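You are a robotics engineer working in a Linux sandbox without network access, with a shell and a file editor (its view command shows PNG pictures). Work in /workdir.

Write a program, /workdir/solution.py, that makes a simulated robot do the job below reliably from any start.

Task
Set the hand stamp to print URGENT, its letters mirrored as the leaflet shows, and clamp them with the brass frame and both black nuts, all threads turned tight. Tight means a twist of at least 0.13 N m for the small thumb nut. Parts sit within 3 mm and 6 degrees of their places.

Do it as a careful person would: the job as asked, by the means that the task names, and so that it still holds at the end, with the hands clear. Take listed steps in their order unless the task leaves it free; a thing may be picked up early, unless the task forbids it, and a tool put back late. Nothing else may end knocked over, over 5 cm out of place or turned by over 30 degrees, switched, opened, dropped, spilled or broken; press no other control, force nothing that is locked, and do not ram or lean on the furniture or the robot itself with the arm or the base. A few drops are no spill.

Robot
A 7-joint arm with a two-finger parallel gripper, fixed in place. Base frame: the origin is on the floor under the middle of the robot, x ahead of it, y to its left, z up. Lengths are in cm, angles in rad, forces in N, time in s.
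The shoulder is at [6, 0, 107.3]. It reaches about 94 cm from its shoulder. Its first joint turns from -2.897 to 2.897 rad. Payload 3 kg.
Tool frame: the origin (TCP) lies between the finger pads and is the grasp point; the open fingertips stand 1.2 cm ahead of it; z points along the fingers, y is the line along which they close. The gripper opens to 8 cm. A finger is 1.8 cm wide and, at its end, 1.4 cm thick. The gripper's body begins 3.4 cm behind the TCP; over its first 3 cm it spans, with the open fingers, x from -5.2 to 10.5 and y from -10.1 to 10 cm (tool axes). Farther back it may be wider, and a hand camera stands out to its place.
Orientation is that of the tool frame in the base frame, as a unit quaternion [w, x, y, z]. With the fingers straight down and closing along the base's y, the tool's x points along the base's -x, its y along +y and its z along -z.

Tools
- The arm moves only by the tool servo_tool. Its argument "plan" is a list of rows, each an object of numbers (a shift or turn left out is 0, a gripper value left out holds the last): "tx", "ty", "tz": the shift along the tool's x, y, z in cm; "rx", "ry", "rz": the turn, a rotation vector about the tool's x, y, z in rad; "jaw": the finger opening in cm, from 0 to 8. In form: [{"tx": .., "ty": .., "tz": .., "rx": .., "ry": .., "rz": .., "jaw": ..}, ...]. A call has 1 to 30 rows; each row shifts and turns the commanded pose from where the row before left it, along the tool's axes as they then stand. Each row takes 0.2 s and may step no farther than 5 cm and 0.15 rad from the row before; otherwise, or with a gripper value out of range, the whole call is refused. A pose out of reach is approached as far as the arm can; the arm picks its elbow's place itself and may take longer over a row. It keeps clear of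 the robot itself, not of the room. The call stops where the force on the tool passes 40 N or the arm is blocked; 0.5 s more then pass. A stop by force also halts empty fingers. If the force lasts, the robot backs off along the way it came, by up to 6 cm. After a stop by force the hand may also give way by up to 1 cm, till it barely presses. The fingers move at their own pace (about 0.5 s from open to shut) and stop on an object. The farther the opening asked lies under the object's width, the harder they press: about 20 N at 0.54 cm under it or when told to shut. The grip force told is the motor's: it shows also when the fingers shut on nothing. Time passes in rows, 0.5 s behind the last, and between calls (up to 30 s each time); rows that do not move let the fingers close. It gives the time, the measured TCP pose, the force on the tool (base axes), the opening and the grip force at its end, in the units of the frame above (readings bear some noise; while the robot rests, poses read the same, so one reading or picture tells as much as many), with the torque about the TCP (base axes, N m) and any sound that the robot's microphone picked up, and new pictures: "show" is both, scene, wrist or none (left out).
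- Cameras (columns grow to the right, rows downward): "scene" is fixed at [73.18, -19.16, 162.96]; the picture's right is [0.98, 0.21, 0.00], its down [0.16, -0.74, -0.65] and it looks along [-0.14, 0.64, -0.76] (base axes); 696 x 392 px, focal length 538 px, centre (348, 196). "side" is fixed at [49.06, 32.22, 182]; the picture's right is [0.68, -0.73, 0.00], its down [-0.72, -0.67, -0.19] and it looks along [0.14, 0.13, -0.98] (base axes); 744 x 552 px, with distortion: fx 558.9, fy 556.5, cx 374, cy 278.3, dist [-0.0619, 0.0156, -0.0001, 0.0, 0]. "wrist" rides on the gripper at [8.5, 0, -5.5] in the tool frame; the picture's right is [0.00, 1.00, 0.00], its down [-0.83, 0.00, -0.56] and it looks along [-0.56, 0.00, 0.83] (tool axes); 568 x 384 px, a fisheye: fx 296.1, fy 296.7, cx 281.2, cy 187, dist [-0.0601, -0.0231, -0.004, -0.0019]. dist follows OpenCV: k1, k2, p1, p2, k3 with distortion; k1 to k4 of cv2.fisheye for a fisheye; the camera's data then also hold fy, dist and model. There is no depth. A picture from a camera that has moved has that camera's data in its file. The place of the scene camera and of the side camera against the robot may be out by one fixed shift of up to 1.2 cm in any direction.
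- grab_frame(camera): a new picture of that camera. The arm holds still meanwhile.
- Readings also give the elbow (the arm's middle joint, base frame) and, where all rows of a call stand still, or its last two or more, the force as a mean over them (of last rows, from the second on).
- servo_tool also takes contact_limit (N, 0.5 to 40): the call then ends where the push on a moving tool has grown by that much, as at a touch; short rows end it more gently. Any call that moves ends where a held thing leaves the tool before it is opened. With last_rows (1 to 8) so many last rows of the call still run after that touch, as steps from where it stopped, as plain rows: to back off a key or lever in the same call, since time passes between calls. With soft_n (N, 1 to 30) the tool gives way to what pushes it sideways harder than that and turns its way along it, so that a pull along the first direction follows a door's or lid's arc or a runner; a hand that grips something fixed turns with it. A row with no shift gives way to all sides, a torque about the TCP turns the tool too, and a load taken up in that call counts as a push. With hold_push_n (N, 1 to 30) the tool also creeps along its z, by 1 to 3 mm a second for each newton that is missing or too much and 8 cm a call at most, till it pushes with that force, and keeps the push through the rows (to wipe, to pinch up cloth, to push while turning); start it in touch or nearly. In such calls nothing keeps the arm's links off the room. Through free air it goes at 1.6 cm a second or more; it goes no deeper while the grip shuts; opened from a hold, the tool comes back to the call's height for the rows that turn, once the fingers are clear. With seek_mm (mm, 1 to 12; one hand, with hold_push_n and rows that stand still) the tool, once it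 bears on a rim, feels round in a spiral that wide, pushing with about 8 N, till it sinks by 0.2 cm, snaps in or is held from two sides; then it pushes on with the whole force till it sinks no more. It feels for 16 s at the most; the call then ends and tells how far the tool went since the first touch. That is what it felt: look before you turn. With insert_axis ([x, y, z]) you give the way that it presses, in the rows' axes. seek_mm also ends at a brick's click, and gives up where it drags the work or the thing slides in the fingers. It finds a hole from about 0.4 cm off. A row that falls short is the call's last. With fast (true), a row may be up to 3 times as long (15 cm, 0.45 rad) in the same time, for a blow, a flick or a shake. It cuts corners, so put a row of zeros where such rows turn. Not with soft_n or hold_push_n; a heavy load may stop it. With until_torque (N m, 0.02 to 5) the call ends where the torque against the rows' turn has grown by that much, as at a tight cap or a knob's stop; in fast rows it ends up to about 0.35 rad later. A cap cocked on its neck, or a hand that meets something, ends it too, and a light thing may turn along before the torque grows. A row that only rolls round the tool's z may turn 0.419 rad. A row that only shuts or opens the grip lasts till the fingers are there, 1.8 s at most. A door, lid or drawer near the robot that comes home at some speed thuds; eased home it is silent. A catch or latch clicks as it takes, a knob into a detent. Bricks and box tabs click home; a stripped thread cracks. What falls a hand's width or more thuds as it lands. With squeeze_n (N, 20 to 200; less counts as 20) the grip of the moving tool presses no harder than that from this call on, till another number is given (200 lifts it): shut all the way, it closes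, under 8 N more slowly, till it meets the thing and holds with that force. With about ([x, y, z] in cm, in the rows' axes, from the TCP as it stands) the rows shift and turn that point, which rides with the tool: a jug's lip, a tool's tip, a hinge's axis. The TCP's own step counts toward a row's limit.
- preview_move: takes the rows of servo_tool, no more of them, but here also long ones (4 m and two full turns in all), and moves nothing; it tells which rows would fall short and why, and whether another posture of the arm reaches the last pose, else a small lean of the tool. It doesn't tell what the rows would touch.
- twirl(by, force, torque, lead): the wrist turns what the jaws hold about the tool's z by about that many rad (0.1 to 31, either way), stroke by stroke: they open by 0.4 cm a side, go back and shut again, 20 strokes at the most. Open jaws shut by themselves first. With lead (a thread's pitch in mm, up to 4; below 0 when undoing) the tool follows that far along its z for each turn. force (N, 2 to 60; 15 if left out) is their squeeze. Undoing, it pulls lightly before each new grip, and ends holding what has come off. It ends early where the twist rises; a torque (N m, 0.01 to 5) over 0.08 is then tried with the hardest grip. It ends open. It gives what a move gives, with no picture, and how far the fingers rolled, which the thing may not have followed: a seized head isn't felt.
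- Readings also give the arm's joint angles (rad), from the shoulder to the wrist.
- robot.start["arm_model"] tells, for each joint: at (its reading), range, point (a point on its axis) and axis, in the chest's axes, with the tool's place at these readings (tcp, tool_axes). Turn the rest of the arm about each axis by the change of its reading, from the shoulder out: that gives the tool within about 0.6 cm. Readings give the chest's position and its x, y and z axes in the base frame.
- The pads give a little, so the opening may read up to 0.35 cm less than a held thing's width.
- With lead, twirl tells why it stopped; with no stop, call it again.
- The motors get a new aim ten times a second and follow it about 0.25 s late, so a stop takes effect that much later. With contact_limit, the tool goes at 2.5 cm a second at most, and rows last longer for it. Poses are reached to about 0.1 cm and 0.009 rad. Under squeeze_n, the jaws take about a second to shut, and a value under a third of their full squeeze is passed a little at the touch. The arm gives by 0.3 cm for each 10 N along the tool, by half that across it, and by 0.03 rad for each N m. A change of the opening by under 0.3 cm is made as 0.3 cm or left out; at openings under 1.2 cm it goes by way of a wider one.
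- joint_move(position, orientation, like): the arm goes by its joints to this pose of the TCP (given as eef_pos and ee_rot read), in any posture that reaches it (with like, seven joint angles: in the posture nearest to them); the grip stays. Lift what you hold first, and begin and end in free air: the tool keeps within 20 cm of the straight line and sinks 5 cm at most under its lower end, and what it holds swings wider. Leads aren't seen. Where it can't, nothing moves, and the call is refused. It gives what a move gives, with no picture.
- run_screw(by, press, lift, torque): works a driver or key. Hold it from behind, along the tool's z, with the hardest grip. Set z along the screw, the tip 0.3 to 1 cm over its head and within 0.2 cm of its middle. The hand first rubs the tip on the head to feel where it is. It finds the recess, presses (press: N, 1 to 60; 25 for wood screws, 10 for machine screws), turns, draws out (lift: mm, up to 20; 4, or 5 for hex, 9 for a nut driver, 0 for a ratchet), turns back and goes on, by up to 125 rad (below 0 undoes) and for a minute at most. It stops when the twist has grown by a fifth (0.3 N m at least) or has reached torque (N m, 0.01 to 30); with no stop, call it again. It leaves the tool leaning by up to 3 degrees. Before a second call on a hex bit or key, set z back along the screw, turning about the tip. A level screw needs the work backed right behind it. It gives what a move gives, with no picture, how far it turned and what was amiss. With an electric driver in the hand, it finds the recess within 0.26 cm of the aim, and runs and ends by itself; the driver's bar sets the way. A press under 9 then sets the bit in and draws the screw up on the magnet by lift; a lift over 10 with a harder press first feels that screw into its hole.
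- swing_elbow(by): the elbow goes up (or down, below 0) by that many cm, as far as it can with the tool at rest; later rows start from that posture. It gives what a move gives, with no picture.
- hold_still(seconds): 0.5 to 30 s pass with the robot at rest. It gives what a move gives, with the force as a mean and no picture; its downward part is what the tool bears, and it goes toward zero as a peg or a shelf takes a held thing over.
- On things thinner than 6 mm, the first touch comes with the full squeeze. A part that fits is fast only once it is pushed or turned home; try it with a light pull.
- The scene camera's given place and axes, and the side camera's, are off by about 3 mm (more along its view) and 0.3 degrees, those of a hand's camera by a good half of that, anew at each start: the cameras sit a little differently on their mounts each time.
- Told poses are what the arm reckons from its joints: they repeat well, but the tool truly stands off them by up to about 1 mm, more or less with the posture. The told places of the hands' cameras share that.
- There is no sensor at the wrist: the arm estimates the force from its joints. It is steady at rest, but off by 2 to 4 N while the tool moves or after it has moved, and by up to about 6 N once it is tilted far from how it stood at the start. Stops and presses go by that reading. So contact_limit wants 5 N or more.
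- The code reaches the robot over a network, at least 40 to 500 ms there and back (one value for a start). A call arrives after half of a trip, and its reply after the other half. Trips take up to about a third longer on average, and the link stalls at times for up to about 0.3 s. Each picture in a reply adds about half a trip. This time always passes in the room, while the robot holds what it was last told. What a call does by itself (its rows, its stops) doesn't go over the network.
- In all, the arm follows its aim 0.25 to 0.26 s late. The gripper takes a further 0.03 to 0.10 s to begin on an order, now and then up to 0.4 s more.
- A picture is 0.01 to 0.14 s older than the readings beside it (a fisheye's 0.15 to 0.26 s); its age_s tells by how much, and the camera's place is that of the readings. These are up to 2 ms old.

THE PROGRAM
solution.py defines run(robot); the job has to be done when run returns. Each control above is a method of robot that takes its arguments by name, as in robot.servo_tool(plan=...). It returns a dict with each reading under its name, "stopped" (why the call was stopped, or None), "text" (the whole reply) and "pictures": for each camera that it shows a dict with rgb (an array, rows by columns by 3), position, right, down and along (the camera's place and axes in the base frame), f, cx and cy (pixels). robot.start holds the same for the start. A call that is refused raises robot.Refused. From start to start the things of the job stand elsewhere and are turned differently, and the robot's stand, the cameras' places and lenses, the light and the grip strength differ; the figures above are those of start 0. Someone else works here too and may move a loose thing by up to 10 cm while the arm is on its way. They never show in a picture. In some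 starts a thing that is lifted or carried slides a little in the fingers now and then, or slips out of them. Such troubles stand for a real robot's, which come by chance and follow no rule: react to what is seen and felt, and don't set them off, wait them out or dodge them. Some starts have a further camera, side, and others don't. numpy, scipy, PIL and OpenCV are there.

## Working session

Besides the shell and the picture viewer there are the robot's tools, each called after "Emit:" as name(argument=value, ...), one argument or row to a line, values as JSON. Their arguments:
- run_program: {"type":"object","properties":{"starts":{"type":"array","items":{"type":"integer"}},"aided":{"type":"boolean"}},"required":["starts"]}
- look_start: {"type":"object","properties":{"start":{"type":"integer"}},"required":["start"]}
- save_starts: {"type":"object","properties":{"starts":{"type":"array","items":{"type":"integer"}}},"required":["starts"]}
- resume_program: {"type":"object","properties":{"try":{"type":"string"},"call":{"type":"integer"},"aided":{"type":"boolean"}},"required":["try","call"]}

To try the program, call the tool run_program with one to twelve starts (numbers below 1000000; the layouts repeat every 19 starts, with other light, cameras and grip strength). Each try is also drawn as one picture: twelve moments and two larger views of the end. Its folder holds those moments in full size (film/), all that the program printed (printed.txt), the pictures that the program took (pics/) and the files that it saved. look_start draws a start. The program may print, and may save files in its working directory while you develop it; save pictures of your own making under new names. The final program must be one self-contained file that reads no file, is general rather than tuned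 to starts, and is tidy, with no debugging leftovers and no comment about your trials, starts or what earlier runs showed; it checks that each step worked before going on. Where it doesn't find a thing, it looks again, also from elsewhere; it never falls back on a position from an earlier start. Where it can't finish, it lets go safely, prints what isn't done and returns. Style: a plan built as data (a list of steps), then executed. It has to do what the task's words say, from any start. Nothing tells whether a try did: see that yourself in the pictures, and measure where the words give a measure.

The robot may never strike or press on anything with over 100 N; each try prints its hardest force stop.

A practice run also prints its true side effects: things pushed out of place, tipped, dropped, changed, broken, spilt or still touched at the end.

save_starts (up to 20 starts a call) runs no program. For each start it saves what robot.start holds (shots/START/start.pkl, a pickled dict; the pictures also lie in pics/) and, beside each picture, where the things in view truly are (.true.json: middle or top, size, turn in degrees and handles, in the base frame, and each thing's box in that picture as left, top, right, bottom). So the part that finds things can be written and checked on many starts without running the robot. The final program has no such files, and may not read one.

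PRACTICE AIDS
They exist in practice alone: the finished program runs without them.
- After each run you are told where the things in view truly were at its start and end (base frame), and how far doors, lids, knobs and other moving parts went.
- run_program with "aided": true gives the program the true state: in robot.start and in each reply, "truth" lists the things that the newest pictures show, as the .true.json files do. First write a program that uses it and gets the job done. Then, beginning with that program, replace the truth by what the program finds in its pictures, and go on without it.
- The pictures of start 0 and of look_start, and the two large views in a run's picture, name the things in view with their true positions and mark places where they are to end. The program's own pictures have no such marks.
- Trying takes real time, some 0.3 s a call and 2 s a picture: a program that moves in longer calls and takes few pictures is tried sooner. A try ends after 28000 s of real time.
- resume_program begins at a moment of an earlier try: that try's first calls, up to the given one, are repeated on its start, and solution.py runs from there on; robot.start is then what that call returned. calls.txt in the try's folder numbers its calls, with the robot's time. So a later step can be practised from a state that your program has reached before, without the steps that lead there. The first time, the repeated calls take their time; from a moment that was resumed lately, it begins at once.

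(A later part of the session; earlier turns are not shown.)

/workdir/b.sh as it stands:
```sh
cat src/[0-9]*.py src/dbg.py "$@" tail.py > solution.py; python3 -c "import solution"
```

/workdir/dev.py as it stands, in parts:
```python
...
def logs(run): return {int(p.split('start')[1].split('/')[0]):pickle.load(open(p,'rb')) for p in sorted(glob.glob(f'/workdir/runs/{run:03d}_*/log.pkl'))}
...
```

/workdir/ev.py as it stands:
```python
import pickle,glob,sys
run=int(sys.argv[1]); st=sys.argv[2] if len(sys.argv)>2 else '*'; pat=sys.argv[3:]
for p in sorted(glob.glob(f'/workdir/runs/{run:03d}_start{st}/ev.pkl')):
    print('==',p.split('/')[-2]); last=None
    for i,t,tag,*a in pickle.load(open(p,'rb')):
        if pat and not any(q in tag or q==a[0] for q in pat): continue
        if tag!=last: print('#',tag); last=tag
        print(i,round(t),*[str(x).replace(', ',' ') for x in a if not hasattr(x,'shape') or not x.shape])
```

```bash
cd /workdir && grep -n "STUD_HEIGHT *[,=]" src/35_parts.py; sed -n 1,40p src/35_parts.py; python3 -c "
from dev import *
L=logs(66)[219]
for i in (23,209): print(L[i][1].get('text'))
"; sed -n 1,80p src/dbg.py
```

```text
28:STUD_X, STUD_HEIGHT = 7.95, 1.2


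# ---------------------------------------------------------------- the things of the job

# The blocks' widths and the corners of their raised, mirrored letters (x, y in 0.1 mm).
LETTERS = {
    'U': (1.8, [[-77, 75, -77, -17, -70, -39, -51, -60, -17, -73, 17, -73, 51, -60, 70, -39, 77, -17, 77, 75,
                 49, 75, 49, -19, 38, -34, 16, -45, -16, -45, -38, -34, -49, -19, -49, 75]]),
    'R': (1.7, [[72, 74, -11, 74, -40, 68, -64, 50, -72, 26, -61, 2, -33, -16, -19, -14, -71, -74, -37, -74,
                 13, -19, 44, -19, 44, -74, 72, -74], [44, 46, 44, 9, -18, 9, -47, 27, -19, 46]]),
    'G': (1.9, [[-82, 8, -81, -30, -64, -54, -30, -72, 12, -74, 51, -62, 76, -36, 82, 5, 74, 40, 46, 65, 6, 75,
                 -35, 70, -70, 49, -53, 29, -19, 46, 17, 46, 45, 33, 54, 12, 51, -27, 26, -44, -11, -47,
                 -38, -37, -48, -22, -3, -20, -3, 8]]),
    'E': (1.5, [[-61, 75, -61, 47, 32, 47, 32, 17, -46, 17, -46, -11, 32, -11, 32, -47, -61, -47, -61, -75,
                 61, -75, 61, 75]]),
    'N': (2.0, [[-86, 74, -86, -74, -62, -74, 59, 36, 59, -74, 86, -74, 86, 74, 62, 74, -59, -36, -59, 74]]),
    'T': (1.6, [[-67, 75, -67, 47, -14, 47, -14, -75, 14, -75, 14, 47, 67, 47, 67, 75]]),
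    'F': (1.4, [[-55, 75, -55, 47, 28, 47, 28, 15, -41, 15, -41, -13, 28, -13, 28, -75, 55, -75, 55, 75]]),
    'C': (1.8, [[-55, -58, -20, -73, 15, -73, 48, -58, 68, -32, 71, 4, 66, 36, 42, 62, 7, 75, -30, 72, -67, 48,
                 -49, 32, -14, 49, 21, 44, 41, 27, 44, -1, 40, -28, 18, -44, -11, -48, -34, -41]]),
}
WORD = 'URGENT'

# The holder's frame lies in the middle of its top face, x to the right and y away from the robot.
TABLE = 74.0
HOLDER_HEIGHT = 8.2
CHANNEL_END, CHANNEL_DEPTH = 5.3, 0.8
STUD_X, STUD_HEIGHT = 7.95, 1.2
FRAME_THICKNESS, NUT_HEIGHT = 0.4, 1.0
NUT_LEVELS = (FRAME_THICKNESS, STUD_HEIGHT - 0.35, 1.6)     # on the frame, a stud's tip or the letters
HOLDER_FACE = Outline([rectangle(9.3, 1.8)], 0, 'blue')
STAND = [Box((-9.3, 9.3), (-1.8, 1.8), (-0.6, 0)),
         Box((-10.4, 10.4), (-2.9, 2.9), (-HOLDER_HEIGHT, -0.6)),
         Box((-12.3, 12.3), (-1.5, 1.5), (-HOLDER_HEIGHT, -6.5))]
STAND += [Box((x - 0.2, x + 0.2), (-0.2, 0.2), (0, STUD_HEIGHT)) for x in (-STUD_X, STUD_X)]
LEAFLET_WIDTH, LEAFLET_HEIGHT, LEAFLET_LEAN = 42.0, 29.7, 26 * DEG

PAD = grid(pose((0, 0, 0.3), (np.pi / 2, 0, 0)), 0.9, 0.9, 0.05).reshape(-1, 3)


time_s: 418.6
eef_pos: [74.15, 52.45, 84.78]
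ee_rot: [-0.052, 0.945, 0.255, 0.2]
ft_force: [-0.1, -0.4, -3.6]
ft_torque: [-0.32, -0.09, 0.29]
finger_gap: 2.05
grasp_force: 43.1
joint angles: [0.33, 1.29, 0.691, 0.874, -0.935, 0.789, -2.66]
elbow: [34.7, 15.38, 109.91]
joints allow a turn about the tool's z of: [5.061, -1.047]
chest position: [0.01, -0.0, 107.3]
chest axes: [[1.0, 0.0, -0.0001], [0.0, 1.0, 0.0], [0.0001, 0.0, 1.0]]
stopped in row 12: the force on the tool changed by as much as was asked; the commanded pose now lies on the row's line, as far along as the tool got
time_s: 948.8
eef_pos: [85.22, 41.02, 84.68]
ee_rot: [-0.103, 0.889, 0.237, 0.379]
ft_force: [3.3, 2.3, 6.6]
ft_torque: [-0.16, 0.21, 0.18]
finger_gap: 2.01
grasp_force: 43.3
joint angles: [0.12, 1.4, 0.663, 0.853, -1.14, 0.297, -2.67]
elbow: [37.4, 8.89, 106.29]
joints allow a turn about the tool's z of: [5.76, -0.873]
chest position: [-0.01, -0.0, 107.3]
chest axes: [[1.0, 0.0, 0.0001], [0.0, 1.0, 0.0], [-0.0001, 0.0, 1.0]]


import pickle as _pk, inspect as _in, time as _tm, traceback as _tb
_LOG = []; _EV = []; _TAG = ['']
_note = Arm.note
def _n(self, reply):
    _LOG.append((_TAG[0], dict(reply)))
    if reply.get('stopped'): _ev('stop', reply['stopped'][:70], reply['eef_pos'], reply['ft_force'], reply['ft_torque'][2])
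    return _note(self, reply)
Arm.note = _n
def _six(T): return np.r_[T[:3,3],turn_of(T)/DEG].round(2).tolist()
def _ev(*a): _EV.append((len(_LOG)-1, _LOG[-1][1]['time_s'], _TAG[0], *a))
_fit = fit
def fit(outlines, guess, views, *a, **k):
    T, s = _fit(outlines, guess, views, *a, **k); who = _in.stack(0)[1].function
    if who == 'seen': who = 'inspect'
    if who == '<listcomp>': who = _in.stack(0)[2].function
    if who not in ('find_letters','find_nuts','find_frame','find_holder'): _ev(who, _six(inv(guess) @ T), round(float(s), 2), T)
    return T, s
def _wrap(name, info):
    f = getattr(Job, name)
    def g(self, *a, **k):
        _ev(name, *info(self, *a)); return f(self, *a, **k)
    setattr(Job, name, g)
def _g(grip): s = split(grip.tool); return f'grip x{s[0]:.1f} yaw{wrap(s[3])/DEG:.0f} lean{s[5]/DEG:.0f} skew{(np.array(grip.skew)/DEG).round().tolist() if any(grip.skew) else 0}'
_wrap('take', lambda s, p, g, P: (p.kind.name, _g(g), _six(s.bench.local(P))))
_wrap('shift', lambda s, p, g: (p.kind.name,))
_wrap('set_down', lambda s, P: (_six(s.bench.local(P)),))
_wrap('release', lambda s, *a: (_six(s.bench.local(s.arm.pose @ s.held)), s.arm.reply['ft_force']))
_wrap('search', lambda s, k, p: (k.name, put(inv(s.bench.holder), p).round(1).tolist()))
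_mf = match_fallen
def match_fallen(*a):
    r = _mf(*a)
    if r[0] > 0.4 or len(a[3]) != 20: _ev('match', round(r[0], 2), r[1].name, _six(r[2]))
    return r
_at = attempt
def attempt(job, name, action, *a):
    def act(job, *a):
        try: action(job, *a)
        except (Trouble, job.robot.Refused) as t: _ev('TROUBLE', str(t)[:80]); raise
    return _at(job, name, act, *a)
_tw = Job.twist_borne
def _t(self, stroke, *a):
    n = len(_LOG); r = _tw(self, stroke, *a); _ev('twist' if twist_of(stroke[0]) > twist_of(stroke[-1]) else 'UNDO', None if r is None else round(float(r), 2), [q['finger_gap'] for _, q in _LOG[n:-2]], _LOG[-3][1]['grasp_force']); return r
Job.twist_borne = _t
_co = carry_out
def carry_out(job, name, *a):
    b = job.bench
    if b: _ST.append((name, len(_LOG) - 1 + len(_PV), dict(mount=job.mount, aim=job.arm.aim, holder=b.holder, frame=b.map_frame, wood=b.wood.astype('u1'), paper=b.paper.astype('u1'), leaflet=(b.leaflet.T, b.leaflet.half), clutter=b.clutter.astype('f4'), parts=[(p.kind.name, p.pose, p.fitted, p.seen_from) for p in b.parts])))
    _TAG[0] = name; _JOB[:] = [job]; return _co(job, name, *a)
_JOB = []; _ST = []
def restore(job, s):
    job.mount = s['mount']; job.arm.aim = s['aim']; b = job.bench = Bench(s['frame'] @ at(0, 6, HOLDER_HEIGHT)); b.holder = s['holder']
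    b.wood, b.paper, b.clutter = s['wood'] * 1.0, s['paper'] * 1.0, s['clutter'] * 1.0; b.leaflet.T, b.leaflet.half = s['leaflet']
    K = [NUT, FRAME, FRAME_REST, *KINDS.values()]; K += [f for k in K if k is not FRAME_REST for f in fallen_kinds(k)]
    b.parts = [Part({k.name: k for k in K}[n], *r) for n, *r in s['parts']]
def dump():
    _pk.dump(_LOG, open('log.pkl', 'wb')); _pk.dump(_EV, open('ev.pkl', 'wb'))
    print('t', _LOG[-1][1]['time_s'], 'calls', len(_LOG), 'cpu', round(_tm.process_time()))
_PV = []
_re = Arm.reaches
def _r(self, *p):
    ok = _re(self, *p); _PV.append(ok)
    if not ok: _ev('preview no', _six(p[-1]))
    return ok
Arm.reaches = _r
_d = dump
def dump(): _pk.dump(_PV, open('pv.pkl', 'wb')); _pk.dump(_ST, open('st.pkl', 'wb')); _d()

_uw = Job.unwind
def _u(self):
    n = len(_LOG); _uw(self)
    if len(_LOG) > n: _ev('unwind', _LOG[n-1][1]['joint angles'], self.arm.reply['joint angles'])
Job.unwind = _u

_ce = Job.centred
def _c(self, stroke):
    r = _ce(self, stroke); _ev('CENTRED', round(float((inv(stroke[-1]) @ r[-1])[1, 3]), 3), len(stroke), _LOG[-2][1]['finger_gap']); return r
Job.centred = _c
_wrap('drag', lambda s, p: (p.kind.name, _six(s.bench.local(p.pose))))
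```

```bash
cd /workdir && cat mkres.py; for r in "40 71" "40 86" "32 61"; do echo "-- $r"; python3 ev.py $r | grep -i "upside\|^#.*nut" | cut -c1-160; done; grep -l "upside" runs/*/printed.txt
```

```text
import pickle,sys,zlib,base64
run,st,name=int(sys.argv[1]),sys.argv[2],sys.argv[3]; n=int(sys.argv[4]) if len(sys.argv)>4 else 99
S=[s for s in pickle.load(open(f'runs/{run:03d}_start{st}/st.pkl','rb')) if name in s[0]][0]
open('res.py','w').write(f'''
import zlib, base64
_k = [s[0] for s in PLAN].index({S[0]!r})
PLAN = [('restore', restore, _pk.loads(zlib.decompress(base64.b64decode({base64.b64encode(zlib.compress(pickle.dumps(S[2])))!r}))))] + PLAN[_k:_k+{n}]
''')
print(f'{run:03d}_start{st}',S[1])
-- 40 71
# set on the right nut
# tighten the right nut
# set on the left nut
258 565 TROUBLE the nut slides down its stud so it is upside down
# tighten the left nut
-- 40 86
# set on the right nut
# tighten the right nut
# set on the left nut
287 728 TROUBLE the nut slides down its stud so it is upside down
# tighten the left nut
-- 32 61
# set on the right nut
# tighten the right nut
# set on the left nut
# tighten the left nut
runs/031_start22/printed.txt
runs/040_start71/printed.txt
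runs/040_start86/printed.txt
runs/065_start219/printed.txt
```

```bash
cd /workdir && python3 ev.py 40 71 | sed -n '/set on the left nut/,/tighten the left/p' | cut -c1-170;  python3 ev.py 40 86 | sed -n '/set on the left nut/,/tighten the left/p' | cut -c1-170; ls runs/040_start71; sed -n 235,262p runs/040_start71/calls.txt | cut -c1-150
```

```text
# set on the left nut
238 527 search nut [20.0 -23.0 -8.2]
240 530 match 0.95 nut on its rim [65.65 14.74 74.0 0.0 0.0 126.0]
241 538 take nut grip x-0.0 yaw0 lean-0 skew0 [17.7 -22.74 -8.2 0.0 0.0 0.05]
242 539 take [-0.03 -0.07 0.0 0.0 0.0 0.0] 0.97
245 543 fit_held [0.03 0.0 -0.03 -0.0 1.99 0.0] 0.85
248 552 fit_held [0.03 -0.0 -0.02 -0.01 0.87 0.0] 0.73
248 552 follow_frame [0.01 -0.1 0.0 0.0 0.0 -0.14] 0.56
253 559 release [-7.94 0.06 0.68 0.15 0.2 0.19] [0.1 0.3 0.0]
256 562 find_placed [0.05 0.08 -0.49 0.0 0.0 -0.0] 0.78
256 562 find_placed [0.08 0.08 -0.08 0.0 0.0 -0.0] 0.81
258 565 find_placed [-0.03 0.03 -0.45 0.0 0.0 -0.0] 0.83
258 565 find_placed [0.01 0.02 -0.13 0.0 0.0 -0.0] 0.83
258 565 TROUBLE the nut slides down its stud so it is upside down
260 568 take nut grip x0.3 yaw-180 lean-25 skew0 [-7.98 0.03 0.4 0.0 0.0 180.0]
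261 568 take [-0.05 -0.04 0.0 0.0 0.0 -0.0] 0.75
264 574 fit_held [-0.0 0.0 0.09 -0.0 7.71 0.0] 0.32
265 575 set_down [-3.0 -17.0 -7.19 103.24 -0.0 147.45]
267 582 fit_held [-0.01 -0.0 0.03 -0.0 -0.69 -0.0] 0.91
269 585 release [-2.96 -17.05 -7.22 -103.02 -0.05 -147.56] [-2.5 -0.5 1.0]
271 587 search nut [-1.4 -17.0 -8.2]
273 590 match 0.97 nut on its rim [55.47 32.37 74.0 0.0 0.0 144.0]
275 594 match 0.98 nut on its rim [55.47 32.37 74.0 0.0 0.0 134.82]
276 596 take nut on its rim grip x0.5 yaw-180 lean-25 skew0 [-2.13 -17.34 -8.2 0.0 0.0 180.0]
280 602 fit_held [-0.0 0.0 0.0 0.0 0.0 -0.0] 0.0
281 603 set_down [-3.0 -17.0 -7.73 103.24 -0.0 147.45]
283 609 fit_held [0.0 -0.0 0.0 -0.0 -0.0 -0.0] 0.0
285 612 release [-2.98 -17.01 -7.69 103.48 -0.34 147.15] [-1.3 -0.1 2.7]
287 614 search nut [-1.1 -17.0 -8.2]
289 617 match 0.8 nut on its rim [55.71 32.44 74.0 0.0 0.0 0.0]
290 626 take nut grip x0.0 yaw-180 lean-0 skew0 [-2.0 -17.05 -8.2 0.0 0.0 0.18]
291 627 take [-0.01 0.03 0.0 0.0 0.0 0.0] 0.83
294 631 fit_held [-0.04 -0.0 -0.01 -0.0 -2.02 -0.0] 0.8
297 638 fit_held [-0.02 -0.0 -0.02 -0.01 -0.76 -0.0] 0.81
297 638 follow_frame [0.04 -0.01 0.0 0.0 0.0 0.07] 0.73
302 645 stop stopped in row 10: the force on the tool changed by as much as was ask [63.75 48.66 84.79] [-0.1 -0.5 -0.7] 0.03
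304 647 fit_held [-0.02 -0.0 -0.01 -0.0 -0.2 -0.0] 0.83
309 653 release [-8.03 0.05 0.83 0.06 0.06 -0.04] [-0.4 -0.7 3.5]
312 657 find_placed [-0.13 0.03 -0.06 0.0 0.0 -0.0] 0.89
312 657 find_placed [-0.15 0.03 0.37 0.0 0.0 -0.0] 0.89
# tighten the left nut
# set on the left nut
259 685 take nut grip x-0.0 yaw-105 lean25 skew0 [13.28 -27.77 -8.2 0.0 0.0 -0.24]
260 686 take [-0.02 -0.03 0.0 0.0 0.0 0.0] 1.0
263 690 fit_held [-0.01 -0.03 -0.03 0.87 -0.02 -0.0] 0.84
265 695 stop stopped in row 13: the held thing left the tool; the commanded pose is [68.06 42.56 79.93] [1.3 1.4 -0.7] -0.25
265 695 TROUBLE stopped in row 13: the held thing left the tool; the commanded pose is now the m
270 703 take nut grip x-0.0 yaw-105 lean25 skew0 [-3.09 -15.51 -8.2 0.0 0.0 -0.24]
271 704 take [0.01 -0.03 0.0 0.0 0.0 0.0] 1.0
274 709 fit_held [-0.01 -0.02 -0.04 1.26 -0.03 -0.0] 0.75
277 715 fit_held [-0.0 -0.0 -0.04 0.37 -0.01 -0.0] 0.84
277 715 follow_frame [-0.11 0.0 0.0 0.0 0.0 -0.7] 0.46
282 722 release [-7.97 0.02 0.65 0.35 -0.01 -0.02] [2.3 0.0 -1.5]
285 725 find_placed [-0.02 0.01 -0.54 0.0 0.0 -0.0] 0.86
285 725 find_placed [-0.03 -0.02 -0.18 0.0 0.0 -0.0] 0.86
287 728 find_placed [-0.02 0.01 -0.38 0.0 0.0 -0.0] 0.86
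287 728 find_placed [-0.02 0.02 -0.12 0.0 0.0 -0.0] 0.86
287 728 TROUBLE the nut slides down its stud so it is upside down
289 732 take nut grip x0.5 yaw0 lean45 skew0 [-7.97 0.01 0.4 -0.0 -0.0 -135.0]
290 732 take [-0.01 -0.04 0.0 0.0 0.0 0.0] 0.83
293 737 fit_held [0.01 0.01 -0.09 -0.01 -0.86 -0.0] 0.56
294 738 set_down [3.0 -11.0 -7.19 71.68 -41.38 102.37]
296 746 fit_held [-0.0 -0.02 0.02 0.03 0.09 -0.0] 0.72
298 749 release [2.99 -11.02 -7.13 71.52 -41.47 102.35] [0.7 2.9 -2.6]
300 752 search nut [3.7 -12.4 -8.2]
302 756 match 0.52 nut on its rim [82.73 63.02 74.0 0.0 0.0 162.0]
302 756 match 0.98 nut on its rim [73.92 36.1 74.0 0.0 0.0 72.0]
302 756 match 0.87 nut on its rim [96.25 42.3 74.0 0.0 0.0 144.0]
304 761 match 0.98 nut on its rim [73.92 36.1 74.0 0.0 0.0 74.53]
304 761 shift nut on its rim
305 766 take nut on its rim grip x-0.0 yaw0 lean-0 skew0 [3.53 -11.66 -8.2 0.0 0.0 120.0]
309 772 fit_held [0.0 0.0 0.0 -0.0 -0.0 0.0] 0.0
310 773 set_down [3.0 -15.0 -8.2 0.0 0.0 180.0]
312 777 fit_held [0.0 0.0 0.0 0.0 -0.0 0.0] 0.0
314 780 release [3.03 -14.99 -8.17 -0.13 0.02 -179.69] [0.9 1.8 -1.3]
317 786 take nut on its rim grip x0.5 yaw0 lean45 skew0 [3.0 -15.0 -8.2 0.0 0.0 180.0]
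321 792 fit_held [0.0 0.0 0.0 0.0 0.0 0.0] 0.0
322 793 set_down [-0.0 -15.0 -7.73 88.17 -23.62 125.92]
324 798 fit_held [0.0 0.0 0.0 -0.0 -0.0 -0.0] 0.0
326 801 release [-0.02 -14.93 -7.64 88.11 -23.65 125.88] [2.5 2.7 -0.3]
328 804 search nut [1.6 -15.9 -8.2]
330 808 match 0.78 nut on its rim [69.38 35.39 74.0 0.0 0.0 108.0]
331 813 take nut grip x-0.0 yaw-105 lean25 skew0 [0.89 -15.38 -8.2 0.0 0.0 0.47]
332 814 take [-0.02 -0.05 0.0 0.0 0.0 0.0] 0.97
335 818 fit_held [-0.01 -0.02 -0.08 1.12 -0.02 -0.0] 0.91
338 824 fit_held [-0.01 -0.03 -0.06 0.35 -0.02 -0.0] 0.81
338 824 follow_frame [-0.04 0.03 0.0 0.0 0.0 0.07] 0.45
343 831 release [-7.88 -0.01 0.84 -0.09 -0.01 -0.26] [0.1 -1.5 -0.7]
346 835 find_placed [0.05 -0.05 -0.09 0.0 0.0 0.0] 0.92
346 835 find_placed [0.04 -0.08 0.27 0.0 0.0 0.0] 0.89
# tighten the left nut
calls.txt
ev.pkl
film
film.png
log.pkl
pics
printed.txt
pv.pkl
solution.py
st.pkl
235 442.0 s servo_tool
236 449.6 s servo_tool
237 457.0 s servo_tool
238 464.4 s servo_tool
239 471.8 s servo_tool
240 475.6 s servo_tool
241 476.3 s servo_tool
242 477.1 s servo_tool
243 477.9 s servo_tool
244 478.7 s servo_tool
245 479.5 s servo_tool
246 481.1 s servo_tool
247 484.0 s servo_tool
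248 491.7 s servo_tool
249 495.5 s servo_tool
250 496.3 s servo_tool
251 497.0 s servo_tool
252 497.8 s servo_tool
253 498.6 s servo_tool
254 499.4 s servo_tool
255 500.2 s servo_tool
256 501.6 s servo_tool
257 504.3 s servo_tool
258 512.1 s servo_tool
259 515.9 s servo_tool
260 516.7 s servo_tool
261 517.5 s servo_tool
262 518.3 s servo_tool
```

```bash
cd /workdir && python3 mkres.py 40 71 "set on the left nut" 1 && sh b.sh res.py && echo ok
```

```text
040_start71 269
ok
```

Emit:
resume_program(
  try="040_start71",
  call=269,
  aided=true,
)

```text
start 71: the program ran to its end; ended at 658 s after 96 calls; force stops 0; side effects: none; picture: runs/067_start71/film.png
truly, at the start (base frame, cm): letter u block middle [40.2, 49.4, 75.2], turned -45.0 degrees; letter r block middle [48.9, 55.3, 75.2], turned 110.0 degrees; letter g block middle [53.8, 46.2, 75.2], turned 75.0 degrees; letter e block middle [58.4, 22.7, 75.2], turned -180.0 degrees; letter n block middle [57.1, 61.0, 75.2], turned 104.0 degrees; letter t block middle [46.5, 45.8, 75.2], turned -80.0 degrees; brass frame middle [67.2, 26.8, 75.6], turned -49.0 degrees; small thumb nut middle [48.1, 31.0, 74.5], turned -11.0 degrees; small thumb nut middle [67.2, 12.7, 74.5], turned 39.0 degrees; letter f block middle [44.4, 38.3, 75.2], turned -39.0 degrees; letter c block middle [53.8, 39.5, 75.2], turned -49.0 degrees; stamp holder middle [69.3, 43.1, 79.5], turned -45.0 degrees; frame rest middle [67.2, 26.8, 74.7], turned -49.0 degrees; red tape gun middle [37.1, 63.1, 76.9], turned 55.0 degrees
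truly, at the end (base frame, cm): letter u block middle [72.4, 40.0, 82.6], turned -45.0 degrees; letter r block middle [71.2, 41.3, 82.6], turned -45.0 degrees; letter g block middle [69.9, 42.5, 82.6], turned -45.0 degrees; letter e block middle [68.7, 43.7, 82.6], turned -45.0 degrees; letter n block middle [67.4, 45.0, 82.6], turned 135.0 degrees; letter t block middle [66.2, 46.3, 82.6], turned -45.0 degrees; brass frame middle [69.3, 43.0, 82.4], turned -45.0 degrees; small thumb nut middle [63.7, 48.8, 83.6], turned -132.0 degrees; small thumb nut middle [75.0, 37.4, 83.1], turned -18.0 degrees; stamp holder middle [69.3, 43.1, 79.5], turned -45.0 degrees; letter c block middle [53.8, 39.5, 75.2], turned -49.0 degrees; stamp leaflet middle [79.5, 65.8, 87.3], turned -36.0 degrees; letter f block middle [44.4, 38.3, 75.2], turned -39.0 degrees; frame rest middle [67.2, 26.8, 74.7], turned -49.0 degrees; red tape gun middle [37.1, 63.1, 76.9], turned 55.0 degrees; sender label middle [92.3, 20.4, 80.5], turned 45.0 degrees
truly, parts that move: white carton right wall turns from 90 (shut) to 0 (open) degrees: 2 at the start, 2 to 2 on the way, 2 at the end; white carton right bottom flap turns from 90 (shut) to 0 (open) degrees: -0 at the start, -0 to -0 on the way, -0 at the end; white carton right top flap turns from 90 (shut) to 0 (open) degrees: -0 at the start, -0 to -0 on the way, -0 at the end
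set on the left nut: the nut slides down its stud, so it is upside down
The stamp is set to URGENT and clamped.
t 657.5 calls 80 cpu 9
```

```bash
cd /workdir && python3 ev.py 67 71 | grep "release\|TROUBLE\|stop\|find_placed" | cut -c1-170; python3 mkres.py 40 86 "set on the left nut" 1 && sh b.sh res.py && echo ok
```

```text
19 566 release [-7.92 0.05 0.37 -0.19 0.05 0.23] [0.4 -1.8 1.1]
22 569 find_placed [0.06 0.04 -0.45 0.0 0.0 0.0] 0.83
22 569 find_placed [0.09 0.04 -0.03 0.0 0.0 0.0] 0.86
24 571 find_placed [0.0 0.03 -0.43 0.0 0.0 0.0] 0.86
24 571 find_placed [0.05 0.03 -0.11 0.0 0.0 0.0] 0.86
24 571 TROUBLE the nut slides down its stud so it is upside down
35 590 release [-3.01 -17.05 -7.13 -103.52 -0.43 -147.02] [-0.9 -1.4 0.4]
51 616 release [-2.93 -16.97 -7.71 -103.3 0.35 -147.37] [-0.3 -1.4 -0.3]
68 643 stop stopped in row 9: the force on the tool changed by as much as was aske [63.65 48.62 84.88] [-1.2 -0.8 0.1] 0.0
75 653 stop stopped in row 13: the force on the tool changed by as much as was ask [63.71 48.75 84.53] [-0.2 0.3 1.1] 0.03
75 653 release [-7.93 0.09 0.83 0.08 0.08 0.09] [-0.2 0.3 1.1]
78 656 find_placed [0.06 0.08 -0.06 0.0 0.0 0.0] 0.75
78 656 find_placed [0.09 0.08 0.35 0.0 0.0 0.0] 0.78
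040_start86 287
ok
```

Emit:
resume_program(
  try="040_start86",
  call=287,
  aided=true,
)

```text
start 86: the program ran to its end; ended at 728 s after 33 calls; force stops 0; side effects: none; picture: runs/068_start86/film.png
truly, at the start (base frame, cm): letter u block middle [64.3, 51.6, 75.2], turned 1.0 degrees; letter r block middle [66.3, 30.4, 75.2], turned 49.0 degrees; letter g block middle [71.3, 41.7, 75.2], turned -172.0 degrees; letter e block middle [59.0, 39.8, 75.2], turned -99.0 degrees; letter n block middle [62.5, 35.6, 75.2], turned 172.0 degrees; letter t block middle [55.6, 34.5, 75.2], turned 115.0 degrees; brass frame middle [78.6, 25.0, 75.6], turned -72.0 degrees; small thumb nut middle [68.1, 36.6, 74.5], turned 134.0 degrees; small thumb nut middle [69.7, 17.6, 74.5], turned 29.0 degrees; letter f block middle [55.0, 41.9, 75.2], turned -39.0 degrees
truly, at the end (base frame, cm): letter u block middle [83.0, 43.5, 82.6], turned -45.0 degrees; letter r block middle [81.7, 44.8, 82.6], turned -45.0 degrees; letter g block middle [80.5, 46.0, 82.6], turned -45.0 degrees; letter e block middle [79.2, 47.2, 82.6], turned -45.0 degrees; letter n block middle [78.0, 48.5, 82.6], turned -45.0 degrees; letter t block middle [76.7, 49.7, 82.6], turned -45.0 degrees; brass frame middle [79.8, 46.7, 82.4], turned -45.0 degrees; small thumb nut middle [85.5, 41.0, 83.1], turned 135.0 degrees; small thumb nut middle [74.2, 52.3, 83.6], turned 28.0 degrees; stamp holder middle [79.9, 46.6, 79.5], turned -45.0 degrees; letter c block middle [64.4, 43.1, 75.2], turned -49.0 degrees; stamp leaflet middle [92.3, 63.7, 87.3], turned -56.0 degrees; letter f block middle [55.0, 41.9, 75.2], turned -39.0 degrees; frame rest middle [78.6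, 25.0, 74.7], turned -72.0 degrees; red tape gun middle [47.7, 66.7, 76.9], turned 55.0 degrees; sender label middle [102.9, 24.0, 80.5], turned 45.0 degrees
truly, parts that move: white carton right bottom flap turns from 90 (shut) to 0 (open) degrees: -0 at the start, -0 to -0 on the way, -0 at the end; white carton back bottom flap turns from 90 (shut) to 0 (open) degrees: 0 at the start, 0 to 0 on the way, 0 at the end; white carton right wall turns from 90 (shut) to 0 (open) degrees: 2 at the start, 2 to 2 on the way, 2 at the end; white carton back wall turns from 90 (shut) to 0 (open) degrees: 178 at the start, 178 to 178 on the way, 178 at the end; white carton left top flap turns from 90 (shut) to 0 (open) degrees: 0 at the start, 0 to 0 on the way, 0 at the end
set on the left nut: stopped in row 13: the held thing left the tool; the commanded pose is now the measured one
The stamp is set to URGENT and clamped.
t 727.8 calls 29 cpu 4
```

```bash
cd /workdir && cp -r src src_bak8 && sh b.sh && echo ok
```

```text
ok
```

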